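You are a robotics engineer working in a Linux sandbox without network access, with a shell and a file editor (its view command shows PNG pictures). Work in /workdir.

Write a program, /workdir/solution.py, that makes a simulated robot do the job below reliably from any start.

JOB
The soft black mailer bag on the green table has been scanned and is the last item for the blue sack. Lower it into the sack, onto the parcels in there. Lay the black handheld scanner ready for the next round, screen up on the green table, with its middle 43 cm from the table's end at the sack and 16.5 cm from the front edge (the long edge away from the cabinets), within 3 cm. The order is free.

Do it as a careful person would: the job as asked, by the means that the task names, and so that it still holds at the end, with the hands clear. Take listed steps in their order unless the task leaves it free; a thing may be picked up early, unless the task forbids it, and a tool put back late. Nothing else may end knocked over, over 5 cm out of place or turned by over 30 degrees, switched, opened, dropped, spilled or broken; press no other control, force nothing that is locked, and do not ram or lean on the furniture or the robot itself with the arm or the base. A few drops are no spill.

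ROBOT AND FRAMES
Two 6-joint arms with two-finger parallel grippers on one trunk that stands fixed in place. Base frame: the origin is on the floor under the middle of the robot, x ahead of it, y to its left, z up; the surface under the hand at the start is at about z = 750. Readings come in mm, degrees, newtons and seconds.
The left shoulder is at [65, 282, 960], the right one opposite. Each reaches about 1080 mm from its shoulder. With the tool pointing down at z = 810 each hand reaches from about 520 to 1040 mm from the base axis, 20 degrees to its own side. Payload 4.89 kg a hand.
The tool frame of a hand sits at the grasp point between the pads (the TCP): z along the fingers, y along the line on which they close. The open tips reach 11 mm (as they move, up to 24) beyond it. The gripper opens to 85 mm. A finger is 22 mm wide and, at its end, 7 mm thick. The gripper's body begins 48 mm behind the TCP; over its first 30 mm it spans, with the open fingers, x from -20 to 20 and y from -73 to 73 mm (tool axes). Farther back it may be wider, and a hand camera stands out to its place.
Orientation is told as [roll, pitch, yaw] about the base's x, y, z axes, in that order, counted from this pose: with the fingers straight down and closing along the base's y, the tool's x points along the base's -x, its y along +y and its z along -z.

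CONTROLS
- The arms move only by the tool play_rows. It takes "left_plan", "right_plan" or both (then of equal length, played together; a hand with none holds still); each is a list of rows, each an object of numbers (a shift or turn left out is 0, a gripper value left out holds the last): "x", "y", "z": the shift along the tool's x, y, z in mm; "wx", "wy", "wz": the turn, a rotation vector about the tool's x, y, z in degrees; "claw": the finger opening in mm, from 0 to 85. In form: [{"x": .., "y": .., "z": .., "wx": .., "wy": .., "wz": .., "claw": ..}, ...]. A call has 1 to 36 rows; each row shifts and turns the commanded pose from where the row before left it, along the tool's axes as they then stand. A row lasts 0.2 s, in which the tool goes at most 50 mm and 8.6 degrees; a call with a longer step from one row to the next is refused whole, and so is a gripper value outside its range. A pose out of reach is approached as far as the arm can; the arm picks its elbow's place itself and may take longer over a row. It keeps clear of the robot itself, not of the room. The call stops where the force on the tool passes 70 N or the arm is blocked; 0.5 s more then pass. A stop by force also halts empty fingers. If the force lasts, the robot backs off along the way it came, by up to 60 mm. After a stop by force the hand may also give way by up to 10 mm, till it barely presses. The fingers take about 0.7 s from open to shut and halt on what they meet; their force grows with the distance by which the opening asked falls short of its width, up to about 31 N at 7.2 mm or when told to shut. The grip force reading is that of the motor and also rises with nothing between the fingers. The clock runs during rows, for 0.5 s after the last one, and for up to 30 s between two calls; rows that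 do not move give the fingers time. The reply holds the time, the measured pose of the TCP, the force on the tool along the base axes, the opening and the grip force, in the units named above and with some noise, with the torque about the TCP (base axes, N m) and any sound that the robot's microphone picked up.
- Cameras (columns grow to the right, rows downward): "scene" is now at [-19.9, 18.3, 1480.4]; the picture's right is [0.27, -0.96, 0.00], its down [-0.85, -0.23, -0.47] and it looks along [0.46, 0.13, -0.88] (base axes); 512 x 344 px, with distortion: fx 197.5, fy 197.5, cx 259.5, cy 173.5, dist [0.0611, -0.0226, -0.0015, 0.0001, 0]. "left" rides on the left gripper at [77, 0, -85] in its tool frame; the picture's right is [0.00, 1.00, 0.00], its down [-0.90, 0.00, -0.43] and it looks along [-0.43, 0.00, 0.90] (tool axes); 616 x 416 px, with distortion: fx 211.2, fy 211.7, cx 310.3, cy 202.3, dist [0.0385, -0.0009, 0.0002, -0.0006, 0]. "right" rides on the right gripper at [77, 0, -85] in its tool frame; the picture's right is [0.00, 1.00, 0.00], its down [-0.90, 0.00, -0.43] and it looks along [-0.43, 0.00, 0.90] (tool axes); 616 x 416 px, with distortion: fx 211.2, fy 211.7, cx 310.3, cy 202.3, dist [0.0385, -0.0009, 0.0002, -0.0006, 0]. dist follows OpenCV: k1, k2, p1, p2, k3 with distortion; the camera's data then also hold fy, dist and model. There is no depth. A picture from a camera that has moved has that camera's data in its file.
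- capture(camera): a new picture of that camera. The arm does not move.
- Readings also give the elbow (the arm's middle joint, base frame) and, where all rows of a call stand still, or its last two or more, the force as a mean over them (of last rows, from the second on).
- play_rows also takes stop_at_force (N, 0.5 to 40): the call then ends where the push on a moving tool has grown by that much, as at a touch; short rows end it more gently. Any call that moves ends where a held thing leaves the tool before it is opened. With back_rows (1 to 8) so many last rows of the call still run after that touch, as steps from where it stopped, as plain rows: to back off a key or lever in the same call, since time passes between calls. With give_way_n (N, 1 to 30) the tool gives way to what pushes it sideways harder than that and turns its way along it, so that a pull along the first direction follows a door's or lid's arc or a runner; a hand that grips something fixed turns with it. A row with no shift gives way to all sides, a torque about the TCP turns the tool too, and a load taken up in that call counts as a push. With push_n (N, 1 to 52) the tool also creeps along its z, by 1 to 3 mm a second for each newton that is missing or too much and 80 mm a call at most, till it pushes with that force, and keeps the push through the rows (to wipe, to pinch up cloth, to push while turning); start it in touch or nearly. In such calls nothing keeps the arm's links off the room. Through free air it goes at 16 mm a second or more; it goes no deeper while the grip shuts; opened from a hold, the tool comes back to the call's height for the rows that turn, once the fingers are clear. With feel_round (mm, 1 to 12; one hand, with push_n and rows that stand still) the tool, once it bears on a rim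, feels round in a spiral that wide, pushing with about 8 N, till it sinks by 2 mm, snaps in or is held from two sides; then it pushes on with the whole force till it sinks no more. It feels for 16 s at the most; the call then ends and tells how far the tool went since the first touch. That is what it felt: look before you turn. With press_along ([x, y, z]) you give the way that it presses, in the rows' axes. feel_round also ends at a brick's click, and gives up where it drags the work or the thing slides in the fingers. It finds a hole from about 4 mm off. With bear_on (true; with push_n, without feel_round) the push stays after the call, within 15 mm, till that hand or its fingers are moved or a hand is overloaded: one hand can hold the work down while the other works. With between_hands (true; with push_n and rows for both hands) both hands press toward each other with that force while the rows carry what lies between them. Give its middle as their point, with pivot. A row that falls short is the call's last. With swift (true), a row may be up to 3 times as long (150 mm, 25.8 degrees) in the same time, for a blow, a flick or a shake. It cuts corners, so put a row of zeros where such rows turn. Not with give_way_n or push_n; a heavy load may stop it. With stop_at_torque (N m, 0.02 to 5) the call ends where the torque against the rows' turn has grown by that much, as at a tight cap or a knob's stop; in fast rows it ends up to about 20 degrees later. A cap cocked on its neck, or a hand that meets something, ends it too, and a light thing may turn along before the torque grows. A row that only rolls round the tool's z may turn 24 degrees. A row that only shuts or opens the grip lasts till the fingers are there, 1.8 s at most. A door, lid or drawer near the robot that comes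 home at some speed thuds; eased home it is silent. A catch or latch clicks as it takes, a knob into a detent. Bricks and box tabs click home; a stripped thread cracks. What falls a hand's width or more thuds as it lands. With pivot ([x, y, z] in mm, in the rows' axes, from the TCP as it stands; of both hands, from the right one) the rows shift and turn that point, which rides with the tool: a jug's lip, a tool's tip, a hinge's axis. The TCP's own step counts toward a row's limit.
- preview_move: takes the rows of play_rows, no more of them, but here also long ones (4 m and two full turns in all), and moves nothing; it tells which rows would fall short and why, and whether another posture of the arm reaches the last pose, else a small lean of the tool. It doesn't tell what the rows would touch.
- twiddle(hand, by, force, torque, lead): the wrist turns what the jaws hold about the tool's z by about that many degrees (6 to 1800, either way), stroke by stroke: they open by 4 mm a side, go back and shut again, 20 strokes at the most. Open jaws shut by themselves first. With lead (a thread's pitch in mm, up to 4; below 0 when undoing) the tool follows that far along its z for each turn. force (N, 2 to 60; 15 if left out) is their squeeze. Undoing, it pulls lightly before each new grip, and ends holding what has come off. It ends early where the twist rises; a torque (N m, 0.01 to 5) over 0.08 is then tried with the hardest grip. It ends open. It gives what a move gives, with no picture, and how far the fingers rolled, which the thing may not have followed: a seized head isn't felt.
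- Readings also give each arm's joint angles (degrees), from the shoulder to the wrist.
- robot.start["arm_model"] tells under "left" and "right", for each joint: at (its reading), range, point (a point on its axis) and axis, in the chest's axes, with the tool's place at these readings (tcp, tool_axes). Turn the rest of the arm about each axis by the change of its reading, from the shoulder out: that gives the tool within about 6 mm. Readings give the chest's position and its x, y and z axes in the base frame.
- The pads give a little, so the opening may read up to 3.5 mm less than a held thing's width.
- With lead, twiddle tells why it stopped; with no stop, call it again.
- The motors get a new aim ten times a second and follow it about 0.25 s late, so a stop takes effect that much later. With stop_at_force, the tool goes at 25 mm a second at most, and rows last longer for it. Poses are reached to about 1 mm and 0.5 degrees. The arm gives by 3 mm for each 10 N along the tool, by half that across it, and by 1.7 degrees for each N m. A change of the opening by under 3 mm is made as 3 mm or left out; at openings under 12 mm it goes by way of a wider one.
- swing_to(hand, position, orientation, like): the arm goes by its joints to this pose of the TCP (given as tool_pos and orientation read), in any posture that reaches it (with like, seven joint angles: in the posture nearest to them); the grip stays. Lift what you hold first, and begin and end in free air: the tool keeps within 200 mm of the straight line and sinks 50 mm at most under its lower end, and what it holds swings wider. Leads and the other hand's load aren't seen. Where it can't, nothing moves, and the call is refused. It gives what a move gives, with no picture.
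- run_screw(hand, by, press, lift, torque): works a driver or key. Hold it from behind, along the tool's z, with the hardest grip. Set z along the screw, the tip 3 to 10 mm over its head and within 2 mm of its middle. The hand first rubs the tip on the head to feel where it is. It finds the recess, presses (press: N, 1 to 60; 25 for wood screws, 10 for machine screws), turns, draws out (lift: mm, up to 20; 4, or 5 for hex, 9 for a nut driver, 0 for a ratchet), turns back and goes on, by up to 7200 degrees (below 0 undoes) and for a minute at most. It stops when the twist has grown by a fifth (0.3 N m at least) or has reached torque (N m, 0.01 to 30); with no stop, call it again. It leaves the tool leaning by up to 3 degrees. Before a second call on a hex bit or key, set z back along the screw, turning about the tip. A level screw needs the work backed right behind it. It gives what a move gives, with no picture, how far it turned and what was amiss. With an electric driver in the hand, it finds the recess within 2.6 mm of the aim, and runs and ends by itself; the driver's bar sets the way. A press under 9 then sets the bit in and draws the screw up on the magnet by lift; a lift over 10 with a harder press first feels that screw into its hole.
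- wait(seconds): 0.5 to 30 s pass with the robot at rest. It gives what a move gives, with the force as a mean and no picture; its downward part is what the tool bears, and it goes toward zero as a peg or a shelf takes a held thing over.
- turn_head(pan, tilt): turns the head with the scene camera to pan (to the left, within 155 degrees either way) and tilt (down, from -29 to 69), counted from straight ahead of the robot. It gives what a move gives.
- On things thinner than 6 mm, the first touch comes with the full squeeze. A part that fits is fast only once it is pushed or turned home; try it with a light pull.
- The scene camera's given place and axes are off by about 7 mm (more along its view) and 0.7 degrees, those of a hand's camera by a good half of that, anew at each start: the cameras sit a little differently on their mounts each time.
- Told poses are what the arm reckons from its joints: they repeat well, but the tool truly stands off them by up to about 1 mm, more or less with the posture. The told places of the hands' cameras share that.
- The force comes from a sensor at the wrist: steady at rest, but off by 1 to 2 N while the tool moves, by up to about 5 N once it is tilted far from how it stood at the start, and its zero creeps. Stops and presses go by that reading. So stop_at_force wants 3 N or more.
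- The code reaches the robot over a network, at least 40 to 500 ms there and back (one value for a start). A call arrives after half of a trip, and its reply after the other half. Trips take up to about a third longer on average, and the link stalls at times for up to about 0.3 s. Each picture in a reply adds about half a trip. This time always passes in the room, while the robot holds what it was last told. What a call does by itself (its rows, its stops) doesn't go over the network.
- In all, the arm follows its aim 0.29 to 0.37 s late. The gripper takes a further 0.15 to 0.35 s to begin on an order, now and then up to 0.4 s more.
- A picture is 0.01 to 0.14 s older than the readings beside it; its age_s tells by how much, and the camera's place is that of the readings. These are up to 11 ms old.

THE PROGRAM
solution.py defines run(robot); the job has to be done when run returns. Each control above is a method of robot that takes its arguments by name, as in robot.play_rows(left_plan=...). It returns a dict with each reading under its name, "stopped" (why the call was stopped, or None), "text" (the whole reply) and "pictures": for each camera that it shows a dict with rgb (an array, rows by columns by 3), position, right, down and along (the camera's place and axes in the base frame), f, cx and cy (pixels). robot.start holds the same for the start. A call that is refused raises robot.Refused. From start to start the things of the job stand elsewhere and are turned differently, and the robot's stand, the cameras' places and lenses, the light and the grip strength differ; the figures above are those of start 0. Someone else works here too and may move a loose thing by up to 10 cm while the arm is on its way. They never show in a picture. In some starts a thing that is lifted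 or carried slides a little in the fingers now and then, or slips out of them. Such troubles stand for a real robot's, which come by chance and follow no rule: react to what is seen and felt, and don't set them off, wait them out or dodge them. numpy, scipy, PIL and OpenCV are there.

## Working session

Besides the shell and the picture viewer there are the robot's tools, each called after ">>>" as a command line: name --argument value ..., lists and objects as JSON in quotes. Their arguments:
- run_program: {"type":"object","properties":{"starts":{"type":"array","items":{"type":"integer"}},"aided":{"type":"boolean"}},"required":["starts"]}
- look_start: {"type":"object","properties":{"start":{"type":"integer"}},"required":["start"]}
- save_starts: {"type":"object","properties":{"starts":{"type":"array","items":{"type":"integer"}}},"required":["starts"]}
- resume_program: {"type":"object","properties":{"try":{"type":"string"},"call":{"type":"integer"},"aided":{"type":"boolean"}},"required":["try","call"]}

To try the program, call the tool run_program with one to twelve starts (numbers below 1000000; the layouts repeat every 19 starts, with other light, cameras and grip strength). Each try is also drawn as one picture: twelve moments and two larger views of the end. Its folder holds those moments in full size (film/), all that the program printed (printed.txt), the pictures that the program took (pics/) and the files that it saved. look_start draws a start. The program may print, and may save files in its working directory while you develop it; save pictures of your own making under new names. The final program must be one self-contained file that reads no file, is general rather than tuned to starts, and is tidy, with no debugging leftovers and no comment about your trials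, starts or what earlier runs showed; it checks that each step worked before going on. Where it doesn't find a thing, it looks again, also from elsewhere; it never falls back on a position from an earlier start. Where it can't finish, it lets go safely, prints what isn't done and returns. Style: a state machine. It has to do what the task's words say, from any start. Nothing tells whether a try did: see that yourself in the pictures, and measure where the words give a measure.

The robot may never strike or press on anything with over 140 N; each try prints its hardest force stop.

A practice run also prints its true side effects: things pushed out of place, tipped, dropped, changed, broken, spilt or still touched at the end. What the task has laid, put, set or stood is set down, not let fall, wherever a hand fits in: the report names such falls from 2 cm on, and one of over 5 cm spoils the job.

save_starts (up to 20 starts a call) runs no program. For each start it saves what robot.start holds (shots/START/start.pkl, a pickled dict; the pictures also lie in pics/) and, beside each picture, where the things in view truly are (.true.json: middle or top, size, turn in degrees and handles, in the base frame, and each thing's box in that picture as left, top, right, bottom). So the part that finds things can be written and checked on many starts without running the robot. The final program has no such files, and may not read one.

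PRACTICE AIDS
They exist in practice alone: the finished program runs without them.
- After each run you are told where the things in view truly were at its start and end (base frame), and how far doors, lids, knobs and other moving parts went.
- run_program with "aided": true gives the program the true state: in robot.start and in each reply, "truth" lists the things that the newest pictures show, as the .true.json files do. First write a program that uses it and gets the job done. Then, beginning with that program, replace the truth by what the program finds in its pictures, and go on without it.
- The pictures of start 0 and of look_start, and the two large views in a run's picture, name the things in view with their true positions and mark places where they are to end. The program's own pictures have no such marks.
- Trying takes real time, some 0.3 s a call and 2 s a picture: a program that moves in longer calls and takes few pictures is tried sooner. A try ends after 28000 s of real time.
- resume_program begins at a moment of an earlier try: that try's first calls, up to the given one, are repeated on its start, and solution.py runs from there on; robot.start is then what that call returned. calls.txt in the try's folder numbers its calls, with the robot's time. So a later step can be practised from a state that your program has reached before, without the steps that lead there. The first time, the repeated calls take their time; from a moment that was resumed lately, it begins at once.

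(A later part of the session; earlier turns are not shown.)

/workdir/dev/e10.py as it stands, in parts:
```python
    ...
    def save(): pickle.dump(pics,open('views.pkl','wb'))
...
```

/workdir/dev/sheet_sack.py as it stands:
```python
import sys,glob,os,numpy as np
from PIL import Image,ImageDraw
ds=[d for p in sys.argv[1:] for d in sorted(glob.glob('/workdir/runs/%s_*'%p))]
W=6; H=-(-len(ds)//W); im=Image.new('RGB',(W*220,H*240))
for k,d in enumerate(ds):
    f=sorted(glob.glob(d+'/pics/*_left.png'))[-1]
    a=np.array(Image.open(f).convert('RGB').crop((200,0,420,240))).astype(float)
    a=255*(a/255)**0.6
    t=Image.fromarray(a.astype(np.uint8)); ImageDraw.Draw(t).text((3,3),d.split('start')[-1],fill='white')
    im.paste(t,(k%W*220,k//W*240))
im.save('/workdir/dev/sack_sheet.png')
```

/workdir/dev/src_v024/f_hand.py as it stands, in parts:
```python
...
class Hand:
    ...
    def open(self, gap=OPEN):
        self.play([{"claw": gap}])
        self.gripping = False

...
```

>>> run_program --starts '[215726,23618,836952,328627,333188,187098,508294,630826,35310,651538,493915,396313]'

```text
start 215726: the program ran to its end; ended at 130 s after 72 calls; force stops 0; side effects: none; picture: runs/049_start215726/film.png
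truly, at the start (base frame, mm): black mailer bag middle [519.0, -21.0, 874.0]; blue sack middle [815.0, 476.0, 321.0]; handheld scanner middle [886.0, 7.0, 760.0], turned -37.0 degrees; green table top [677.0, -499.0, 750.0], turned -94.0 degrees; held parcel middle [520.0, -30.0, 804.0], turned -90.0 degrees; tall parcel middle [891.0, -422.0, 843.0], turned -45.0 degrees; long parcel middle [711.0, -533.0, 787.0], turned -52.0 degrees; front scan key middle [851.0, -41.0, 770.0], slid to -0.0 (shut 0.0, open 1.0)
truly, at the end (base frame, mm): black mailer bag middle [711.0, 479.0, 253.0]; blue sack middle [815.0, 476.0, 321.0]; handheld scanner middle [475.0, -230.0, 760.0], turned -37.0 degrees; green table top [677.0, -499.0, 750.0], turned -94.0 degrees; front scan key middle [440.0, -277.0, 770.0], slid to -0.0 (shut 0.0, open 1.0); held parcel middle [520.0, -30.0, 804.0], turned -90.0 degrees; long parcel middle [711.0, -533.0, 787.0], turned -52.0 degrees
truly, parts that move: front scan key slides from 0 (shut) to 1 (open) mm: -0 at the start, -0 to -0 on the way, -0 at the end; left cabinet left door turns from 0 (shut) to 100 (open) degrees: 4.6 at the start, 4.6 to 4.6 on the way, 4.6 at the end; left scan key slides from 0 (shut) to 1 (open) mm: -0 at the start, -0 to -0 on the way, -0 at the end; right scan key slides from 0 (shut) to 1 (open) mm: -0 at the start, -0 to -0 on the way, -0 at the end; scanner power key slides from 0 (shut) to 1 (open) mm: -0 at the start, -0 to -0 on the way, -0 at the end
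Done.

start 23618: the program ran to its end; ended at 127 s after 72 calls; force stops 0; side effects: none; picture: runs/049_start23618/film.png
truly, at the start (base frame, mm): black mailer bag middle [519.0, -71.0, 874.0]; blue sack middle [815.0, 426.0, 321.0]; handheld scanner middle [845.0, -271.0, 760.0], turned -37.0 degrees; green table top [677.0, -549.0, 750.0], turned -94.0 degrees; held parcel middle [520.0, -80.0, 804.0], turned -90.0 degrees; front scan key middle [810.0, -319.0, 770.0], slid to -0.0 (shut 0.0, open 1.0); left scan key middle [822.0, -239.0, 760.0], slid to -0.0 (shut 0.0, open 1.0); long parcel middle [711.0, -583.0, 787.0], turned -52.0 degrees; tall parcel middle [891.0, -472.0, 843.0], turned -45.0 degrees
truly, at the end (base frame, mm): black mailer bag middle [720.0, 434.0, 256.0]; blue sack middle [814.0, 426.0, 321.0]; handheld scanner middle [471.0, -285.0, 760.0], turned -36.0 degrees; green table top [677.0, -549.0, 750.0], turned -94.0 degrees; front scan key middle [436.0, -333.0, 770.0], slid to -0.0 (shut 0.0, open 1.0); held parcel middle [520.0, -80.0, 804.0], turned -90.0 degrees; long parcel middle [711.0, -583.0, 787.0], turned -52.0 degrees
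truly, parts that move: front scan key slides from 0 (shut) to 1 (open) mm: -0 at the start, -0 to -0 on the way, -0 at the end; left scan key slides from 0 (shut) to 1 (open) mm: -0 at the start, -0 to -0 on the way, -0 at the end; left cabinet left door turns from 0 (shut) to 100 (open) degrees: 4.6 at the start, 4.6 to 4.6 on the way, 4.6 at the end; right scan key slides from 0 (shut) to 1 (open) mm: -0 at the start, -0 to -0 on the way, -0 at the end; scanner power key slides from 0 (shut) to 1 (open) mm: -0 at the start, -0 to -0 on the way, -0 at the end
Done.

start 836952: the program ran to its end; ended at 139 s after 72 calls; force stops 0; side effects: none; picture: runs/049_start836952/film.png
truly, at the start (base frame, mm): black mailer bag middle [469.0, -21.0, 874.0]; blue sack middle [765.0, 476.0, 321.0]; handheld scanner middle [699.0, -185.0, 760.0], turned -37.0 degrees; green table top [627.0, -499.0, 750.0], turned -94.0 degrees; tall parcel middle [841.0, -422.0, 843.0], turned -45.0 degrees; front scan key middle [664.0, -233.0, 770.0], slid to -0.0 (shut 0.0, open 1.0); left scan key middle [676.0, -153.0, 760.0], slid to -0.0 (shut 0.0, open 1.0); long parcel middle [661.0, -533.0, 787.0], turned -52.0 degrees; patterned parcel middle [926.0, -514.0, 856.0], turned -72.0 degrees; orange-taped parcel middle [951.0, -211.0, 765.0], turned -87.0 degrees; held parcel middle [470.0, -30.0, 804.0], turned -90.0 degrees; grey parcel middle [813.0, -666.0, 859.0], turned -60.0 degrees; big parcel middle [658.0, -738.0, 988.0], turned -66.0 degrees
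truly, at the end (base frame, mm): black mailer bag middle [672.0, 485.0, 257.0]; blue sack middle [764.0, 477.0, 321.0]; handheld scanner middle [427.0, -235.0, 760.0], turned -37.0 degrees; green table top [627.0, -499.0, 750.0], turned -94.0 degrees; front scan key middle [392.0, -282.0, 770.0], slid to -0.0 (shut 0.0, open 1.0); held parcel middle [470.0, -30.0, 804.0], turned -90.0 degrees; long parcel middle [661.0, -533.0, 787.0], turned -52.0 degrees
truly, parts that move: front scan key slides from 0 (shut) to 1 (open) mm: -0 at the start, -0 to -0 on the way, -0 at the end; left scan key slides from 0 (shut) to 1 (open) mm: -0 at the start, -0 to -0 on the way, -0 at the end; left cabinet left door turns from 0 (shut) to 100 (open) degrees: 4.6 at the start, 4.6 to 4.6 on the way, 4.6 at the end; right scan key slides from 0 (shut) to 1 (open) mm: -0 at the start, -0 to -0 on the way, -0 at the end; scanner power key slides from 0 (shut) to 1 (open) mm: -0 at the start, -0 to -0 on the way, -0 at the end
Done.

start 328627: the program ran to its end; ended at 111 s after 72 calls; force stops 0; side effects: none; picture: runs/049_start328627/film.png
truly, at the start (base frame, mm): black mailer bag middle [469.0, -71.0, 874.0]; blue sack middle [765.0, 426.0, 321.0]; handheld scanner middle [816.0, 38.0, 760.0], turned -37.0 degrees; green table top [627.0, -549.0, 750.0], turned -94.0 degrees; held parcel middle [470.0, -80.0, 804.0], turned -90.0 degrees; left scan key middle [793.0, 70.0, 760.0], slid to -0.0 (shut 0.0, open 1.0)
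truly, at the end (base frame, mm): black mailer bag middle [664.0, 430.0, 254.0]; blue sack middle [764.0, 426.0, 321.0]; handheld scanner middle [422.0, -282.0, 760.0], turned -36.0 degrees; green table top [627.0, -549.0, 750.0], turned -94.0 degrees; front scan key middle [387.0, -329.0, 770.0], slid to -0.0 (shut 0.0, open 1.0); held parcel middle [470.0, -80.0, 804.0], turned -90.0 degrees; long parcel middle [661.0, -583.0, 787.0], turned -52.0 degrees
truly, parts that move: left scan key slides from 0 (shut) to 1 (open) mm: -0 at the start, -0 to -0 on the way, -0 at the end; left cabinet left door turns from 0 (shut) to 100 (open) degrees: 4.6 at the start, 4.6 to 4.6 on the way, 4.6 at the end; front scan key slides from 0 (shut) to 1 (open) mm: -0 at the start, -0 to -0 on the way, -0 at the end; right scan key slides from 0 (shut) to 1 (open) mm: -0 at the start, -0 to -0 on the way, -0 at the end; scanner power key slides from 0 (shut) to 1 (open) mm: -0 at the start, -0 to -0 on the way, -0 at the end
Done.

start 333188: the program ran to its end; ended at 150 s after 103 calls; force stops 0; side effects: none; picture: runs/049_start333188/film.png
truly, at the start (base frame, mm): black mailer bag middle [519.0, 29.0, 874.0]; blue sack middle [815.0, 526.0, 321.0]; handheld scanner middle [987.0, 101.0, 760.0], turned -37.0 degrees; green table top [677.0, -449.0, 750.0], turned -94.0 degrees; held parcel middle [520.0, 20.0, 804.0], turned -90.0 degrees
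truly, at the end (base frame, mm): black mailer bag middle [722.0, 517.0, 257.0]; blue sack middle [815.0, 526.0, 320.0]; handheld scanner middle [481.0, -184.0, 760.0], turned -36.0 degrees; green table top [677.0, -449.0, 750.0], turned -94.0 degrees; front scan key middle [446.0, -232.0, 770.0], slid to -0.0 (shut 0.0, open 1.0); held parcel middle [520.0, 20.0, 804.0], turned -90.0 degrees; long parcel middle [711.0, -483.0, 787.0], turned -52.0 degrees
truly, parts that move: left scan key slides from 0 (shut) to 1 (open) mm: -0 at the start, -0 to -0 on the way, -0 at the end; left cabinet left door turns from 0 (shut) to 100 (open) degrees: 4.6 at the start, 4.6 to 4.6 on the way, 4.6 at the end; front scan key slides from 0 (shut) to 1 (open) mm: -0 at the start, -0 to -0 on the way, -0 at the end; right scan key slides from 0 (shut) to 1 (open) mm: -0 at the start, -0 to -0 on the way, -0 at the end; scanner power key slides from 0 (shut) to 1 (open) mm: -0 at the start, -0 to -0 on the way, -0 at the end
Done.

start 187098: the program ran to its end; ended at 115 s after 74 calls; force stops 0; side effects: none; picture: runs/049_start187098/film.png
truly, at the start (base frame, mm): black mailer bag middle [519.0, -71.0, 874.0]; blue sack middle [815.0, 426.0, 321.0]; handheld scanner middle [896.0, 51.0, 760.0], turned -37.0 degrees; green table top [677.0, -549.0, 750.0], turned -94.0 degrees; held parcel middle [520.0, -80.0, 804.0], turned -90.0 degrees; tall parcel middle [891.0, -472.0, 843.0], turned -45.0 degrees
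truly, at the end (base frame, mm): black mailer bag middle [701.0, 421.0, 250.0]; blue sack middle [815.0, 426.0, 321.0]; handheld scanner middle [466.0, -285.0, 760.0], turned -36.0 degrees; green table top [677.0, -549.0, 750.0], turned -94.0 degrees; front scan key middle [431.0, -332.0, 770.0], slid to -0.0 (shut 0.0, open 1.0); held parcel middle [520.0, -80.0, 804.0], turned -90.0 degrees; long parcel middle [711.0, -583.0, 787.0], turned -52.0 degrees
truly, parts that move: front scan key slides from 0 (shut) to 1 (open) mm: -0 at the start, -0 to -0 on the way, -0 at the end; left scan key slides from 0 (shut) to 1 (open) mm: -0 at the start, -0 to -0 on the way, -0 at the end; left cabinet left door turns from 0 (shut) to 100 (open) degrees: 4.6 at the start, 4.6 to 4.6 on the way, 4.6 at the end; right scan key slides from 0 (shut) to 1 (open) mm: -0 at the start, -0 to -0 on the way, -0 at the end; scanner power key slides from 0 (shut) to 1 (open) mm: -0 at the start, -0 to -0 on the way, -0 at the end
Done.

start 508294: the program ran to its end; ended at 107 s after 72 calls; force stops 0; side effects: none; picture: runs/049_start508294/film.png
truly, at the start (base frame, mm): black mailer bag middle [519.0, -21.0, 874.0]; blue sack middle [815.0, 476.0, 321.0]; handheld scanner middle [767.0, -150.0, 760.0], turned -37.0 degrees; green table top [677.0, -499.0, 750.0], turned -94.0 degrees; held parcel middle [520.0, -30.0, 804.0], turned -90.0 degrees; front scan key middle [732.0, -198.0, 770.0], slid to -0.0 (shut 0.0, open 1.0); left scan key middle [744.0, -118.0, 760.0], slid to -0.0 (shut 0.0, open 1.0); tall parcel middle [891.0, -422.0, 843.0], turned -45.0 degrees
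truly, at the end (base frame, mm): black mailer bag middle [711.0, 471.0, 253.0]; blue sack middle [815.0, 476.0, 321.0]; handheld scanner middle [470.0, -237.0, 760.0], turned -36.0 degrees; green table top [677.0, -499.0, 750.0], turned -94.0 degrees; front scan key middle [435.0, -284.0, 770.0], slid to -0.0 (shut 0.0, open 1.0); held parcel middle [520.0, -30.0, 804.0], turned -90.0 degrees; long parcel middle [711.0, -533.0, 787.0], turned -52.0 degrees
truly, parts that move: front scan key slides from 0 (shut) to 1 (open) mm: -0 at the start, -0 to -0 on the way, -0 at the end; left scan key slides from 0 (shut) to 1 (open) mm: -0 at the start, -0 to -0 on the way, -0 at the end; left cabinet left door turns from 0 (shut) to 100 (open) degrees: 4.6 at the start, 4.6 to 4.6 on the way, 4.6 at the end; right scan key slides from 0 (shut) to 1 (open) mm: -0 at the start, -0 to -0 on the way, -0 at the end; scanner power key slides from 0 (shut) to 1 (open) mm: -0 at the start, -0 to -0 on the way, -0 at the end
Done.

start 630826: the program ran to its end; ended at 196 s after 143 calls; force stops 0; side effects: none; picture: runs/049_start630826/film.png
truly, at the start (base frame, mm): black mailer bag middle [469.0, 29.0, 874.0]; blue sack middle [765.0, 526.0, 321.0]; handheld scanner middle [714.0, 127.0, 760.0], turned -37.0 degrees; green table top [627.0, -449.0, 750.0], turned -94.0 degrees; held parcel middle [470.0, 20.0, 804.0], turned -90.0 degrees; front scan key middle [679.0, 79.0, 770.0], slid to -0.0 (shut 0.0, open 1.0); left scan key middle [691.0, 159.0, 760.0], slid to -0.0 (shut 0.0, open 1.0)
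truly, at the end (base frame, mm): black mailer bag middle [673.0, 526.0, 257.0]; blue sack middle [765.0, 526.0, 321.0]; handheld scanner middle [433.0, -189.0, 760.0], turned -36.0 degrees; green table top [627.0, -449.0, 750.0], turned -94.0 degrees; front scan key middle [398.0, -237.0, 770.0], slid to -0.0 (shut 0.0, open 1.0); held parcel middle [470.0, 20.0, 804.0], turned -90.0 degrees; long parcel middle [661.0, -483.0, 787.0], turned -52.0 degrees
truly, parts that move: front scan key slides from 0 (shut) to 1 (open) mm: -0 at the start, -0 to -0 on the way, -0 at the end; left scan key slides from 0 (shut) to 1 (open) mm: -0 at the start, -0 to -0 on the way, -0 at the end; left cabinet left door turns from 0 (shut) to 100 (open) degrees: 4.6 at the start, 4.6 to 4.6 on the way, 4.6 at the end; right scan key slides from 0 (shut) to 1 (open) mm: -0 at the start, -0 to -0 on the way, -0 at the end; scanner power key slides from 0 (shut) to 1 (open) mm: -0 at the start, -0 to -0 on the way, -0 at the end
carry_scanner: stopped in row 12 (right hand): the held thing left the tool; the commanded pose is now the measured one
carry_scanner: stopped in row 2 (right hand): the held thing left the tool; the commanded pose is now the measured one
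carry_scanner: stopped in row 6 (right hand): the held thing left the tool; the commanded pose is now the measured one
Done.

start 35310: the program ran to its end; ended at 135 s after 72 calls; force stops 0; side effects: none; picture: runs/049_start35310/film.png
truly, at the start (base frame, mm): black mailer bag middle [519.0, 29.0, 874.0]; blue sack middle [815.0, 526.0, 321.0]; handheld scanner middle [752.0, -56.0, 760.0], turned -37.0 degrees; green table top [677.0, -449.0, 750.0], turned -94.0 degrees; front scan key middle [717.0, -104.0, 770.0], slid to -0.0 (shut 0.0, open 1.0); held parcel middle [520.0, 20.0, 804.0], turned -90.0 degrees; left scan key middle [729.0, -24.0, 760.0], slid to -0.0 (shut 0.0, open 1.0); tall parcel middle [891.0, -372.0, 843.0], turned -45.0 degrees; long parcel middle [711.0, -483.0, 787.0], turned -52.0 degrees
truly, at the end (base frame, mm): black mailer bag middle [708.0, 531.0, 252.0]; blue sack middle [815.0, 526.0, 321.0]; handheld scanner middle [476.0, -180.0, 760.0], turned -37.0 degrees; green table top [677.0, -449.0, 750.0], turned -94.0 degrees; front scan key middle [440.0, -227.0, 770.0], slid to -0.0 (shut 0.0, open 1.0); held parcel middle [520.0, 20.0, 804.0], turned -90.0 degrees; long parcel middle [711.0, -483.0, 787.0], turned -52.0 degrees
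truly, parts that move: front scan key slides from 0 (shut) to 1 (open) mm: -0 at the start, -0 to -0 on the way, -0 at the end; left scan key slides from 0 (shut) to 1 (open) mm: -0 at the start, -0 to -0 on the way, -0 at the end; left cabinet left door turns from 0 (shut) to 100 (open) degrees: 4.6 at the start, 4.6 to 4.6 on the way, 4.6 at the end; right scan key slides from 0 (shut) to 1 (open) mm: -0 at the start, -0 to -0 on the way, -0 at the end; scanner power key slides from 0 (shut) to 1 (open) mm: -0 at the start, -0 to -0 on the way, -0 at the end
Done.

start 651538: the program ran to its end; ended at 119 s after 72 calls; force stops 0; side effects: none; picture: runs/049_start651538/film.png
truly, at the start (base frame, mm): black mailer bag middle [519.0, -71.0, 874.0]; blue sack middle [815.0, 426.0, 321.0]; handheld scanner middle [814.0, -95.0, 760.0], turned -37.0 degrees; green table top [677.0, -549.0, 750.0], turned -94.0 degrees; front scan key middle [779.0, -143.0, 770.0], slid to -0.0 (shut 0.0, open 1.0); held parcel middle [520.0, -80.0, 804.0], turned -90.0 degrees; tall parcel middle [891.0, -472.0, 843.0], turned -45.0 degrees; left scan key middle [791.0, -63.0, 760.0], slid to -0.0 (shut 0.0, open 1.0); long parcel middle [711.0, -583.0, 787.0], turned -52.0 degrees
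truly, at the end (base frame, mm): black mailer bag middle [723.0, 424.0, 258.0]; blue sack middle [815.0, 426.0, 321.0]; handheld scanner middle [476.0, -288.0, 760.0], turned -36.0 degrees; green table top [677.0, -549.0, 750.0], turned -94.0 degrees; front scan key middle [441.0, -336.0, 770.0], slid to -0.0 (shut 0.0, open 1.0); held parcel middle [520.0, -80.0, 804.0], turned -90.0 degrees; long parcel middle [711.0, -583.0, 787.0], turned -52.0 degrees
truly, parts that move: front scan key slides from 0 (shut) to 1 (open) mm: -0 at the start, -0 to -0 on the way, -0 at the end; left scan key slides from 0 (shut) to 1 (open) mm: -0 at the start, -0 to -0 on the way, -0 at the end; left cabinet left door turns from 0 (shut) to 100 (open) degrees: 4.6 at the start, 4.6 to 4.6 on the way, 4.6 at the end; right scan key slides from 0 (shut) to 1 (open) mm: -0 at the start, -0 to -0 on the way, -0 at the end; scanner power key slides from 0 (shut) to 1 (open) mm: -0 at the start, -0 to -0 on the way, -0 at the end
Done.

start 493915: the program ran to its end; ended at 113 s after 73 calls; force stops 0; side effects: none; picture: runs/049_start493915/film.png
truly, at the start (base frame, mm): black mailer bag middle [569.0, -71.0, 874.0]; blue sack middle [865.0, 426.0, 321.0]; handheld scanner middle [884.0, -196.0, 760.0], turned -37.0 degrees; green table top [727.0, -549.0, 750.0], turned -94.0 degrees; held parcel middle [570.0, -80.0, 804.0], turned -90.0 degrees; front scan key middle [849.0, -244.0, 770.0], slid to -0.0 (shut 0.0, open 1.0); left scan key middle [861.0, -164.0, 760.0], slid to -0.0 (shut 0.0, open 1.0)
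truly, at the end (base frame, mm): black mailer bag middle [757.0, 411.0, 252.0]; blue sack middle [864.0, 426.0, 321.0]; handheld scanner middle [519.0, -288.0, 760.0], turned -36.0 degrees; green table top [727.0, -549.0, 750.0], turned -94.0 degrees; front scan key middle [484.0, -336.0, 770.0], slid to -0.0 (shut 0.0, open 1.0); held parcel middle [570.0, -80.0, 804.0], turned -90.0 degrees; long parcel middle [761.0, -583.0, 787.0], turned -52.0 degrees
truly, parts that move: front scan key slides from 0 (shut) to 1 (open) mm: -0 at the start, -0 to -0 on the way, -0 at the end; left scan key slides from 0 (shut) to 1 (open) mm: -0 at the start, -0 to -0 on the way, -0 at the end; left cabinet left door turns from 0 (shut) to 100 (open) degrees: 4.6 at the start, 4.6 to 4.6 on the way, 4.6 at the end; right scan key slides from 0 (shut) to 1 (open) mm: -0 at the start, -0 to -0 on the way, -0 at the end; scanner power key slides from 0 (shut) to 1 (open) mm: -0 at the start, -0 to -0 on the way, -0 at the end
Done.

start 396313: the program ran to its end; ended at 132 s after 72 calls; force stops 0; side effects: none; picture: runs/049_start396313/film.png
truly, at the start (base frame, mm): black mailer bag middle [519.0, 29.0, 874.0]; blue sack middle [815.0, 526.0, 321.0]; handheld scanner middle [728.0, 93.0, 760.0], turned -37.0 degrees; green table top [677.0, -449.0, 750.0], turned -94.0 degrees; held parcel middle [520.0, 20.0, 804.0], turned -90.0 degrees; front scan key middle [693.0, 45.0, 770.0], slid to -0.0 (shut 0.0, open 1.0); tall parcel middle [891.0, -372.0, 843.0], turned -45.0 degrees; left scan key middle [705.0, 125.0, 760.0], slid to -0.0 (shut 0.0, open 1.0); long parcel middle [711.0, -483.0, 787.0], turned -52.0 degrees; orange-taped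 parcel middle [1001.0, -161.0, 765.0], turned -87.0 degrees
truly, at the end (base frame, mm): black mailer bag middle [684.0, 507.0, 245.0]; blue sack middle [814.0, 526.0, 320.0]; handheld scanner middle [467.0, -183.0, 760.0], turned -36.0 degrees; green table top [677.0, -449.0, 750.0], turned -94.0 degrees; front scan key middle [432.0, -230.0, 770.0], slid to -0.0 (shut 0.0, open 1.0); held parcel middle [520.0, 20.0, 804.0], turned -90.0 degrees; long parcel middle [711.0, -483.0, 787.0], turned -52.0 degrees
truly, parts that move: front scan key slides from 0 (shut) to 1 (open) mm: -0 at the start, -0 to -0 on the way, -0 at the end; left scan key slides from 0 (shut) to 1 (open) mm: -0 at the start, -0 to -0 on the way, -0 at the end; left cabinet left door turns from 0 (shut) to 100 (open) degrees: 4.6 at the start, 4.6 to 4.6 on the way, 4.6 at the end; right scan key slides from 0 (shut) to 1 (open) mm: -0 at the start, -0 to -0 on the way, -0 at the end; scanner power key slides from 0 (shut) to 1 (open) mm: -0 at the start, -0 to -0 on the way, -0 at the end
Done.
```

>>> run_program --starts '[355920,797538,382085,309126,263869,209302,230678,487892,819653,46678,565538,256298]'

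```text
start 355920: the program ran to its end; ended at 149 s after 104 calls; force stops 0; side effects: none; picture: runs/050_start355920/film.png
truly, at the start (base frame, mm): black mailer bag middle [569.0, -71.0, 874.0]; blue sack middle [865.0, 426.0, 321.0]; handheld scanner middle [1028.0, -10.0, 760.0], turned -37.0 degrees; green table top [727.0, -549.0, 750.0], turned -94.0 degrees; held parcel middle [570.0, -80.0, 804.0], turned -90.0 degrees; tall parcel middle [941.0, -472.0, 843.0], turned -45.0 degrees; long parcel middle [761.0, -583.0, 787.0], turned -52.0 degrees
truly, at the end (base frame, mm): black mailer bag middle [762.0, 421.0, 254.0]; blue sack middle [864.0, 426.0, 321.0]; handheld scanner middle [527.0, -284.0, 760.0], turned -37.0 degrees; green table top [727.0, -549.0, 750.0], turned -94.0 degrees; front scan key middle [492.0, -331.0, 770.0], slid to -0.0 (shut 0.0, open 1.0); held parcel middle [570.0, -80.0, 804.0], turned -90.0 degrees; long parcel middle [761.0, -583.0, 787.0], turned -52.0 degrees
truly, parts that move: left scan key slides from 0 (shut) to 1 (open) mm: -0 at the start, -0 to -0 on the way, -0 at the end; left cabinet left door turns from 0 (shut) to 100 (open) degrees: 4.6 at the start, 4.6 to 4.6 on the way, 4.6 at the end; front scan key slides from 0 (shut) to 1 (open) mm: -0 at the start, -0 to -0 on the way, -0 at the end; right scan key slides from 0 (shut) to 1 (open) mm: -0 at the start, -0 to -0 on the way, -0 at the end; scanner power key slides from 0 (shut) to 1 (open) mm: -0 at the start, -0 to -0 on the way, -0 at the end
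Done.

start 797538: the program ran to its end; ended at 228 s after 161 calls; force stops 0; side effects: none; picture: runs/050_start797538/film.png
truly, at the start (base frame, mm): black mailer bag middle [519.0, -71.0, 874.0]; blue sack middle [815.0, 426.0, 321.0]; handheld scanner middle [840.0, -82.0, 760.0], turned -37.0 degrees; green table top [677.0, -549.0, 750.0], turned -94.0 degrees; tall parcel middle [891.0, -472.0, 843.0], turned -45.0 degrees; long parcel middle [711.0, -583.0, 787.0], turned -52.0 degrees; front scan key middle [805.0, -130.0, 770.0], slid to -0.0 (shut 0.0, open 1.0); held parcel middle [520.0, -80.0, 804.0], turned -90.0 degrees; patterned parcel middle [976.0, -564.0, 856.0], turned -72.0 degrees
truly, at the end (base frame, mm): black mailer bag middle [676.0, 301.0, 249.0]; blue sack middle [810.0, 419.0, 318.0]; handheld scanner middle [477.0, -286.0, 760.0], turned -37.0 degrees; green table top [677.0, -549.0, 750.0], turned -94.0 degrees; front scan key middle [442.0, -333.0, 770.0], slid to -0.0 (shut 0.0, open 1.0); left scan key middle [454.0, -254.0, 760.0], slid to -0.0 (shut 0.0, open 1.0); held parcel middle [520.0, -80.0, 804.0], turned -90.0 degrees; long parcel middle [711.0, -583.0, 787.0], turned -52.0 degrees
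truly, parts that move: front scan key slides from 0 (shut) to 1 (open) mm: -0 at the start, -0 to -0 on the way, -0 at the end; left cabinet left door turns from 0 (shut) to 100 (open) degrees: 4.6 at the start, 4.6 to 4.6 on the way, 4.6 at the end; left scan key slides from 0 (shut) to 1 (open) mm: -0 at the start, -0 to -0 on the way, -0 at the end; right scan key slides from 0 (shut) to 1 (open) mm: -0 at the start, -0 to -0 on the way, -0 at the end; scanner power key slides from 0 (shut) to 1 (open) mm: -0 at the start, -0 to -0 on the way, -0 at the end
carry_scanner: stopped in row 2 (right hand): the held thing left the tool; the commanded pose is now the measured one
Not done: the mailer is not on the parcels in the sack

start 382085: the program ran to its end; ended at 171 s after 138 calls; force stops 0; side effects: none; picture: runs/050_start382085/film.png
truly, at the start (base frame, mm): black mailer bag middle [569.0, 29.0, 874.0]; blue sack middle [865.0, 526.0, 321.0]; handheld scanner middle [833.0, -132.0, 760.0], turned -37.0 degrees; green table top [727.0, -449.0, 750.0], turned -94.0 degrees; held parcel middle [570.0, 20.0, 804.0], turned -90.0 degrees; front scan key middle [798.0, -180.0, 770.0], slid to -0.0 (shut 0.0, open 1.0); left scan key middle [810.0, -100.0, 760.0], slid to -0.0 (shut 0.0, open 1.0)
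truly, at the end (base frame, mm): black mailer bag middle [1057.0, 529.0, 100.0]; blue sack middle [865.0, 526.0, 320.0]; handheld scanner middle [527.0, -186.0, 760.0], turned -36.0 degrees; green table top [727.0, -449.0, 750.0], turned -94.0 degrees; front scan key middle [492.0, -234.0, 770.0], slid to -0.0 (shut 0.0, open 1.0); left scan key middle [504.0, -155.0, 760.0], slid to -0.0 (shut 0.0, open 1.0); held parcel middle [570.0, 20.0, 804.0], turned -90.0 degrees; long parcel middle [761.0, -483.0, 787.0], turned -52.0 degrees
truly, parts that move: front scan key slides from 0 (shut) to 1 (open) mm: -0 at the start, -0 to -0 on the way, -0 at the end; left scan key slides from 0 (shut) to 1 (open) mm: -0 at the start, -0 to -0 on the way, -0 at the end; left cabinet left door turns from 0 (shut) to 100 (open) degrees: 4.6 at the start, 4.6 to 4.6 on the way, 4.6 at the end; right scan key slides from 0 (shut) to 1 (open) mm: -0 at the start, -0 to -0 on the way, -0 at the end; scanner power key slides from 0 (shut) to 1 (open) mm: -0 at the start, -0 to -0 on the way, -0 at the end
Not done: the mailer is not on the parcels in the sack

start 309126: the program ran to its end; ended at 130 s after 72 calls; force stops 0; side effects: none; picture: runs/050_start309126/film.png
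truly, at the start (base frame, mm): black mailer bag middle [519.0, 29.0, 874.0]; blue sack middle [815.0, 526.0, 321.0]; handheld scanner middle [836.0, -134.0, 760.0], turned -37.0 degrees; green table top [677.0, -449.0, 750.0], turned -94.0 degrees; front scan key middle [801.0, -182.0, 770.0], slid to -0.0 (shut 0.0, open 1.0); held parcel middle [520.0, 20.0, 804.0], turned -90.0 degrees; left scan key middle [813.0, -102.0, 760.0], slid to -0.0 (shut 0.0, open 1.0); tall parcel middle [891.0, -372.0, 843.0], turned -45.0 degrees; long parcel middle [711.0, -483.0, 787.0], turned -52.0 degrees
truly, at the end (base frame, mm): black mailer bag middle [708.0, 523.0, 252.0]; blue sack middle [814.0, 526.0, 321.0]; handheld scanner middle [471.0, -182.0, 760.0], turned -36.0 degrees; green table top [677.0, -449.0, 750.0], turned -94.0 degrees; front scan key middle [436.0, -229.0, 770.0], slid to -0.0 (shut 0.0, open 1.0); held parcel middle [520.0, 20.0, 804.0], turned -90.0 degrees; long parcel middle [711.0, -483.0, 787.0], turned -52.0 degrees
truly, parts that move: front scan key slides from 0 (shut) to 1 (open) mm: -0 at the start, -0 to -0 on the way, -0 at the end; left scan key slides from 0 (shut) to 1 (open) mm: -0 at the start, -0 to -0 on the way, -0 at the end; left cabinet left door turns from 0 (shut) to 100 (open) degrees: 4.6 at the start, 4.6 to 4.6 on the way, 4.6 at the end; right scan key slides from 0 (shut) to 1 (open) mm: -0 at the start, -0 to -0 on the way, -0 at the end; scanner power key slides from 0 (shut) to 1 (open) mm: -0 at the start, -0 to -0 on the way, -0 at the end
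Done.

start 263869: the program ran to its end; ended at 124 s after 72 calls; force stops 0; side effects: none; picture: runs/050_start263869/film.png
truly, at the start (base frame, mm): black mailer bag middle [519.0, 29.0, 874.0]; blue sack middle [815.0, 526.0, 321.0]; handheld scanner middle [802.0, 147.0, 760.0], turned -37.0 degrees; green table top [677.0, -449.0, 750.0], turned -94.0 degrees; held parcel middle [520.0, 20.0, 804.0], turned -90.0 degrees; front scan key middle [767.0, 99.0, 770.0], slid to -0.0 (shut 0.0, open 1.0); left scan key middle [779.0, 179.0, 760.0], slid to -0.0 (shut 0.0, open 1.0)
truly, at the end (base frame, mm): black mailer bag middle [707.0, 526.0, 252.0]; blue sack middle [814.0, 526.0, 321.0]; handheld scanner middle [461.0, -171.0, 760.0], turned -37.0 degrees; green table top [677.0, -449.0, 750.0], turned -94.0 degrees; front scan key middle [426.0, -219.0, 770.0], slid to -0.0 (shut 0.0, open 1.0); held parcel middle [520.0, 19.0, 804.0], turned -90.0 degrees; long parcel middle [711.0, -483.0, 787.0], turned -52.0 degrees
truly, parts that move: front scan key slides from 0 (shut) to 1 (open) mm: -0 at the start, -0 to -0 on the way, -0 at the end; left scan key slides from 0 (shut) to 1 (open) mm: -0 at the start, -0 to -0 on the way, -0 at the end; left cabinet left door turns from 0 (shut) to 100 (open) degrees: 4.6 at the start, 4.6 to 4.6 on the way, 4.6 at the end; right scan key slides from 0 (shut) to 1 (open) mm: -0 at the start, -0 to -0 on the way, -0 at the end; scanner power key slides from 0 (shut) to 1 (open) mm: -0 at the start, -0 to -0 on the way, -0 at the end
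Done.

start 209302: the program ran to its end; ended at 126 s after 72 calls; force stops 0; side effects: none; picture: runs/050_start209302/film.png
truly, at the start (base frame, mm): black mailer bag middle [469.0, -71.0, 874.0]; blue sack middle [765.0, 426.0, 321.0]; handheld scanner middle [860.0, 13.0, 760.0], turned -37.0 degrees; green table top [627.0, -549.0, 750.0], turned -94.0 degrees; held parcel middle [470.0, -80.0, 804.0], turned -90.0 degrees; front scan key middle [825.0, -35.0, 770.0], slid to -0.0 (shut 0.0, open 1.0); tall parcel middle [841.0, -472.0, 843.0], turned -45.0 degrees; left scan key middle [837.0, 45.0, 760.0], slid to -0.0 (shut 0.0, open 1.0); orange-taped parcel middle [951.0, -261.0, 765.0], turned -87.0 degrees
truly, at the end (base frame, mm): black mailer bag middle [673.0, 423.0, 257.0]; blue sack middle [765.0, 426.0, 321.0]; handheld scanner middle [430.0, -288.0, 760.0], turned -36.0 degrees; green table top [627.0, -549.0, 750.0], turned -94.0 degrees; front scan key middle [395.0, -335.0, 770.0], slid to -0.0 (shut 0.0, open 1.0); held parcel middle [470.0, -80.0, 804.0], turned -90.0 degrees; long parcel middle [661.0, -583.0, 787.0], turned -52.0 degrees
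truly, parts that move: front scan key slides from 0 (shut) to 1 (open) mm: -0 at the start, -0 to -0 on the way, -0 at the end; left scan key slides from 0 (shut) to 1 (open) mm: -0 at the start, -0 to -0 on the way, -0 at the end; left cabinet left door turns from 0 (shut) to 100 (open) degrees: 4.6 at the start, 4.6 to 4.6 on the way, 4.6 at the end; right scan key slides from 0 (shut) to 1 (open) mm: -0 at the start, -0 to -0 on the way, -0 at the end; scanner power key slides from 0 (shut) to 1 (open) mm: -0 at the start, -0 to -0 on the way, -0 at the end
Done.

start 230678: the program ran to its end; ended at 242 s after 143 calls; force stops 0; side effects: none; picture: runs/050_start230678/film.png
truly, at the start (base frame, mm): black mailer bag middle [469.0, -71.0, 874.0]; blue sack middle [765.0, 426.0, 321.0]; handheld scanner middle [731.0, 30.0, 760.0], turned -37.0 degrees; green table top [627.0, -549.0, 750.0], turned -94.0 degrees; held parcel middle [470.0, -80.0, 804.0], turned -90.0 degrees; tall parcel middle [841.0, -472.0, 843.0], turned -45.0 degrees; left scan key middle [708.0, 62.0, 760.0], slid to -0.0 (shut 0.0, open 1.0); front scan key middle [696.0, -18.0, 770.0], slid to -0.0 (shut 0.0, open 1.0); long parcel middle [661.0, -583.0, 787.0], turned -52.0 degrees
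truly, at the end (base frame, mm): black mailer bag middle [657.0, 427.0, 252.0]; blue sack middle [765.0, 426.0, 321.0]; handheld scanner middle [427.0, -285.0, 760.0], turned -38.0 degrees; green table top [627.0, -549.0, 750.0], turned -94.0 degrees; front scan key middle [391.0, -332.0, 770.0], slid to -0.0 (shut 0.0, open 1.0); held parcel middle [470.0, -80.0, 804.0], turned -90.0 degrees; long parcel middle [661.0, -583.0, 787.0], turned -52.0 degrees
truly, parts that move: left scan key slides from 0 (shut) to 1 (open) mm: -0 at the start, -0 to -0 on the way, -0 at the end; front scan key slides from 0 (shut) to 1 (open) mm: -0 at the start, -0 to -0 on the way, -0 at the end; left cabinet left door turns from 0 (shut) to 100 (open) degrees: 4.6 at the start, 4.6 to 4.6 on the way, 4.6 at the end; right scan key slides from 0 (shut) to 1 (open) mm: -0 at the start, -0 to -0 on the way, -0 at the end; scanner power key slides from 0 (shut) to 1 (open) mm: -0 at the start, -0 to -0 on the way, -0 at the end
carry_scanner: stopped in row 2 (right hand): the held thing left the tool; the commanded pose is now the measured one
carry_scanner: stopped in row 11 (right hand): the held thing left the tool; the commanded pose is now the measured one
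carry_scanner: stopped in row 10 (right hand): the held thing left the tool; the commanded pose is now the measured one
Done.

start 487892: the program ran to its end; ended at 117 s after 73 calls; force stops 0; side effects: none; picture: runs/050_start487892/film.png
truly, at the start (base frame, mm): black mailer bag middle [569.0, -71.0, 874.0]; blue sack middle [865.0, 426.0, 321.0]; handheld scanner middle [884.0, -196.0, 760.0], turned -37.0 degrees; green table top [727.0, -549.0, 750.0], turned -94.0 degrees; held parcel middle [570.0, -80.0, 804.0], turned -90.0 degrees
truly, at the end (base frame, mm): black mailer bag middle [763.0, 418.0, 254.0]; blue sack middle [864.0, 426.0, 321.0]; handheld scanner middle [523.0, -288.0, 760.0], turned -36.0 degrees; green table top [727.0, -549.0, 750.0], turned -94.0 degrees; front scan key middle [488.0, -335.0, 770.0], slid to -0.0 (shut 0.0, open 1.0); held parcel middle [570.0, -80.0, 804.0], turned -90.0 degrees; long parcel middle [761.0, -583.0, 787.0], turned -52.0 degrees
truly, parts that move: front scan key slides from 0 (shut) to 1 (open) mm: -0 at the start, -0 to -0 on the way, -0 at the end; left cabinet left door turns from 0 (shut) to 100 (open) degrees: 4.6 at the start, 4.6 to 4.6 on the way, 4.6 at the end; left scan key slides from 0 (shut) to 1 (open) mm: -0 at the start, -0 to -0 on the way, -0 at the end; right scan key slides from 0 (shut) to 1 (open) mm: -0 at the start, -0 to -0 on the way, -0 at the end; scanner power key slides from 0 (shut) to 1 (open) mm: -0 at the start, -0 to -0 on the way, -0 at the end
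Done.

start 819653: the program ran to its end; ended at 142 s after 104 calls; force stops 0; side effects: none; picture: runs/050_start819653/film.png
truly, at the start (base frame, mm): black mailer bag middle [569.0, -71.0, 874.0]; blue sack middle [865.0, 426.0, 321.0]; handheld scanner middle [1028.0, -10.0, 760.0], turned -37.0 degrees; green table top [727.0, -549.0, 750.0], turned -94.0 degrees; held parcel middle [570.0, -80.0, 804.0], turned -90.0 degrees
truly, at the end (base frame, mm): black mailer bag middle [760.0, 426.0, 253.0]; blue sack middle [864.0, 426.0, 321.0]; handheld scanner middle [523.0, -284.0, 760.0], turned -37.0 degrees; green table top [727.0, -549.0, 750.0], turned -94.0 degrees; front scan key middle [488.0, -331.0, 770.0], slid to -0.0 (shut 0.0, open 1.0); held parcel middle [570.0, -80.0, 804.0], turned -90.0 degrees; long parcel middle [761.0, -583.0, 787.0], turned -52.0 degrees
truly, parts that move: left scan key slides from 0 (shut) to 1 (open) mm: -0 at the start, -0 to -0 on the way, -0 at the end; left cabinet left door turns from 0 (shut) to 100 (open) degrees: 4.6 at the start, 4.6 to 4.6 on the way, 4.6 at the end; front scan key slides from 0 (shut) to 1 (open) mm: -0 at the start, -0 to -0 on the way, -0 at the end; right scan key slides from 0 (shut) to 1 (open) mm: -0 at the start, -0 to -0 on the way, -0 at the end; scanner power key slides from 0 (shut) to 1 (open) mm: -0 at the start, -0 to -0 on the way, -0 at the end
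Done.

start 46678: the program ran to its end; ended at 135 s after 72 calls; force stops 0; side effects: none; picture: runs/050_start46678/film.png
truly, at the start (base frame, mm): black mailer bag middle [569.0, 29.0, 874.0]; blue sack middle [865.0, 526.0, 321.0]; handheld scanner middle [833.0, -132.0, 760.0], turned -37.0 degrees; green table top [727.0, -449.0, 750.0], turned -94.0 degrees; held parcel middle [570.0, 20.0, 804.0], turned -90.0 degrees; front scan key middle [798.0, -180.0, 770.0], slid to -0.0 (shut 0.0, open 1.0); left scan key middle [810.0, -100.0, 760.0], slid to -0.0 (shut 0.0, open 1.0)
truly, at the end (base frame, mm): black mailer bag middle [771.0, 528.0, 257.0]; blue sack middle [865.0, 526.0, 321.0]; handheld scanner middle [521.0, -194.0, 760.0], turned -36.0 degrees; green table top [727.0, -449.0, 750.0], turned -94.0 degrees; front scan key middle [486.0, -242.0, 770.0], slid to -0.0 (shut 0.0, open 1.0); held parcel middle [570.0, 20.0, 804.0], turned -90.0 degrees; long parcel middle [761.0, -483.0, 787.0], turned -52.0 degrees
truly, parts that move: front scan key slides from 0 (shut) to 1 (open) mm: -0 at the start, -0 to -0 on the way, -0 at the end; left scan key slides from 0 (shut) to 1 (open) mm: -0 at the start, -0 to -0 on the way, -0 at the end; left cabinet left door turns from 0 (shut) to 100 (open) degrees: 4.6 at the start, 4.6 to 4.6 on the way, 4.6 at the end; right scan key slides from 0 (shut) to 1 (open) mm: -0 at the start, -0 to -0 on the way, -0 at the end; scanner power key slides from 0 (shut) to 1 (open) mm: -0 at the start, -0 to -0 on the way, -0 at the end
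Done.

start 565538: the program ran to its end; ended at 118 s after 72 calls; force stops 0; side effects: none; picture: runs/050_start565538/film.png
truly, at the start (base frame, mm): black mailer bag middle [469.0, -71.0, 874.0]; blue sack middle [765.0, 426.0, 321.0]; handheld scanner middle [816.0, 38.0, 760.0], turned -37.0 degrees; green table top [627.0, -549.0, 750.0], turned -94.0 degrees; held parcel middle [470.0, -80.0, 804.0], turned -90.0 degrees; front scan key middle [781.0, -10.0, 770.0], slid to -0.0 (shut 0.0, open 1.0)
truly, at the end (base frame, mm): black mailer bag middle [665.0, 419.0, 255.0]; blue sack middle [764.0, 426.0, 321.0]; handheld scanner middle [427.0, -281.0, 760.0], turned -36.0 degrees; green table top [627.0, -549.0, 750.0], turned -94.0 degrees; front scan key middle [392.0, -329.0, 770.0], slid to -0.0 (shut 0.0, open 1.0); held parcel middle [470.0, -80.0, 804.0], turned -90.0 degrees; long parcel middle [661.0, -583.0, 787.0], turned -52.0 degrees
truly, parts that move: front scan key slides from 0 (shut) to 1 (open) mm: -0 at the start, -0 to -0 on the way, -0 at the end; left cabinet left door turns from 0 (shut) to 100 (open) degrees: 4.6 at the start, 4.6 to 4.6 on the way, 4.6 at the end; left scan key slides from 0 (shut) to 1 (open) mm: -0 at the start, -0 to -0 on the way, -0 at the end; right scan key slides from 0 (shut) to 1 (open) mm: -0 at the start, -0 to -0 on the way, -0 at the end; scanner power key slides from 0 (shut) to 1 (open) mm: -0 at the start, -0 to -0 on the way, -0 at the end
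Done.

start 256298: the program ran to its end; ended at 138 s after 72 calls; force stops 0; side effects: none; picture: runs/050_start256298/film.png
truly, at the start (base frame, mm): black mailer bag middle [469.0, 29.0, 874.0]; blue sack middle [765.0, 526.0, 321.0]; handheld scanner middle [714.0, 127.0, 760.0], turned -37.0 degrees; green table top [627.0, -449.0, 750.0], turned -94.0 degrees; held parcel middle [470.0, 20.0, 804.0], turned -90.0 degrees; tall parcel middle [841.0, -372.0, 843.0], turned -45.0 degrees; front scan key middle [679.0, 79.0, 770.0], slid to -0.0 (shut 0.0, open 1.0); left scan key middle [691.0, 159.0, 760.0], slid to -0.0 (shut 0.0, open 1.0); long parcel middle [661.0, -483.0, 787.0], turned -52.0 degrees
truly, at the end (base frame, mm): black mailer bag middle [663.0, 532.0, 254.0]; blue sack middle [764.0, 527.0, 321.0]; handheld scanner middle [428.0, -181.0, 760.0], turned -37.0 degrees; green table top [627.0, -449.0, 750.0], turned -94.0 degrees; front scan key middle [393.0, -228.0, 770.0], slid to -0.0 (shut 0.0, open 1.0); held parcel middle [470.0, 20.0, 804.0], turned -90.0 degrees; long parcel middle [661.0, -483.0, 787.0], turned -52.0 degrees
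truly, parts that move: front scan key slides from 0 (shut) to 1 (open) mm: -0 at the start, -0 to -0 on the way, -0 at the end; left scan key slides from 0 (shut) to 1 (open) mm: -0 at the start, -0 to -0 on the way, -0 at the end; left cabinet left door turns from 0 (shut) to 100 (open) degrees: 4.6 at the start, 4.6 to 4.6 on the way, 4.6 at the end; right scan key slides from 0 (shut) to 1 (open) mm: -0 at the start, -0 to -0 on the way, -0 at the end; scanner power key slides from 0 (shut) to 1 (open) mm: -0 at the start, -0 to -0 on the way, -0 at the end
Done.
```

```bash
cd /workdir && python3 dev/sheet_sack.py 049 050
```

```text
(no output)
```

View /workdir/dev/sack_sheet.png

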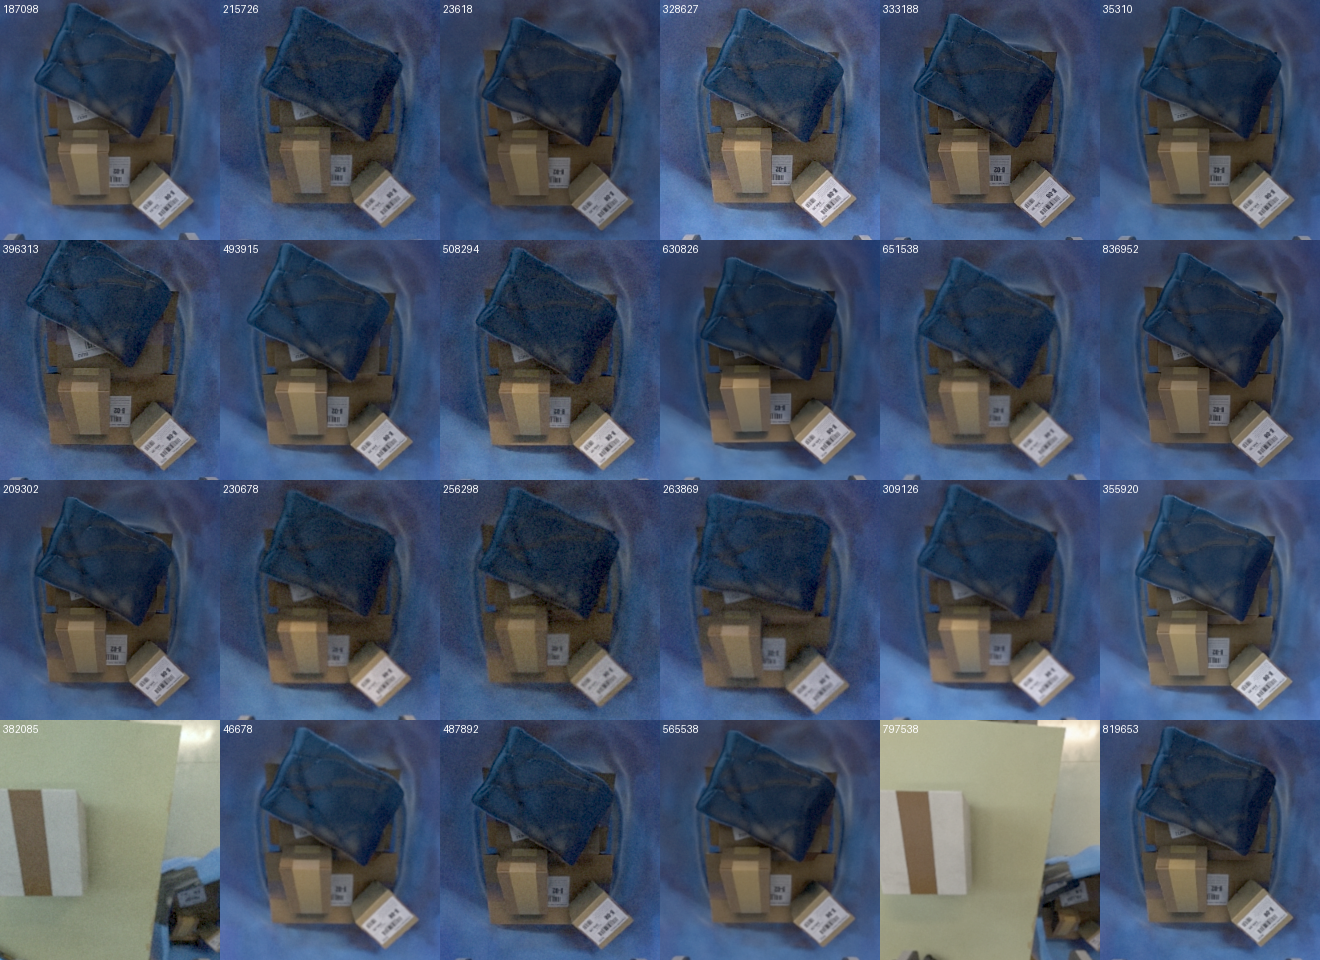

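```bash
cd /workdir && for s in 382085 797538; do sed -n 34,58p runs/050_start$s/calls.txt | tr '\n' ';'; echo; ls runs/050_start$s/pics | grep left.png | head -20 | tr '\n' ' '; echo; done; sed -n 34,52p runs/050_start46678/calls.txt | tr '\n' ';'; python3 - <<'EOF'
from PIL import Image
import glob,numpy as np
rows=[]
for s in (382085,797538):
    fs=sorted(glob.glob(f'/workdir/runs/050_start{s}/pics/*_left.png'))
    fs=[fs[4]]+fs[7:10]
    print(fs)
    rows.append(np.hstack([np.array(Image.open(f).convert('RGB').crop((130,0,490,330))) for f in fs]))
a=np.vstack(rows).astype(float); a=255*(a/255)**0.6
Image.fromarray(a.astype(np.uint8)).save('/workdir/dev/tmp.png')
EOF
```

```text
34 46.7 s play_rows;35 49.8 s play_rows;36 52.3 s play_rows;37 55.4 s play_rows;38 57.9 s play_rows;39 61.4 s play_rows;40 64.8 s play_rows;41 66.9 s play_rows;42 69.4 s play_rows;43 71.5 s play_rows;44 73.7 s play_rows;45 76.0 s play_rows;46 77.4 s play_rows;47 77.5 s capture;48 79.5 s play_rows;49 79.6 s capture;50 81.9 s play_rows;51 82.0 s capture;52 85.2 s play_rows;53 85.3 s preview_move;54 87.4 s play_rows;55 88.5 s play_rows;56 88.7 s capture;57 90.2 s play_rows;58 90.4 s capture;
000_left.png 010_left.png 013_left.png 015_left.png 017_left.png 020_left.png 027_left.png 030_left.png 059_left.png 061_left.png 063_left.png 072_left.png 076_left.png 081_left.png 085_left.png 090_left.png 094_left.png 099_left.png 103_left.png 108_left.png 
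34 52.8 s play_rows;35 56.2 s play_rows;36 58.8 s play_rows;37 62.1 s play_rows;38 64.7 s play_rows;39 68.3 s play_rows;40 71.7 s play_rows;41 73.9 s play_rows;42 76.5 s play_rows;43 78.9 s play_rows;44 81.2 s play_rows;45 83.7 s play_rows;46 86.0 s play_rows;47 86.2 s capture;48 87.5 s play_rows;49 87.7 s capture;50 90.2 s play_rows;51 90.4 s capture;52 93.8 s play_rows;53 94.0 s preview_move;54 96.2 s play_rows;55 97.4 s play_rows;56 97.6 s capture;57 100.0 s play_rows;58 100.2 s capture;
000_left.png 011_left.png 014_left.png 016_left.png 019_left.png 021_left.png 028_left.png 031_left.png 060_left.png 062_left.png 064_left.png 073_left.png 077_left.png 082_left.png 086_left.png 091_left.png 096_left.png 100_left.png 105_left.png 110_left.png 
34 58.6 s play_rows;35 62.2 s play_rows;36 65.1 s play_rows;37 68.5 s play_rows;38 71.4 s play_rows;39 75.3 s play_rows;40 78.8 s play_rows;41 81.3 s play_rows;42 84.0 s play_rows;43 86.0 s play_rows;44 88.6 s play_rows;45 91.2 s play_rows;46 93.0 s play_rows;47 93.3 s capture;48 96.2 s play_rows;49 96.6 s preview_move;50 99.3 s play_rows;51 100.8 s play_rows;52 101.2 s capture;['/workdir/runs/050_start382085/pics/017_left.png', '/workdir/runs/050_start382085/pics/030_left.png', '/workdir/runs/050_start382085/pics/059_left.png', '/workdir/runs/050_start382085/pics/061_left.png']
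['/workdir/runs/050_start797538/pics/019_left.png', '/workdir/runs/050_start797538/pics/031_left.png', '/workdir/runs/050_start797538/pics/060_left.png', '/workdir/runs/050_start797538/pics/062_left.png']
```

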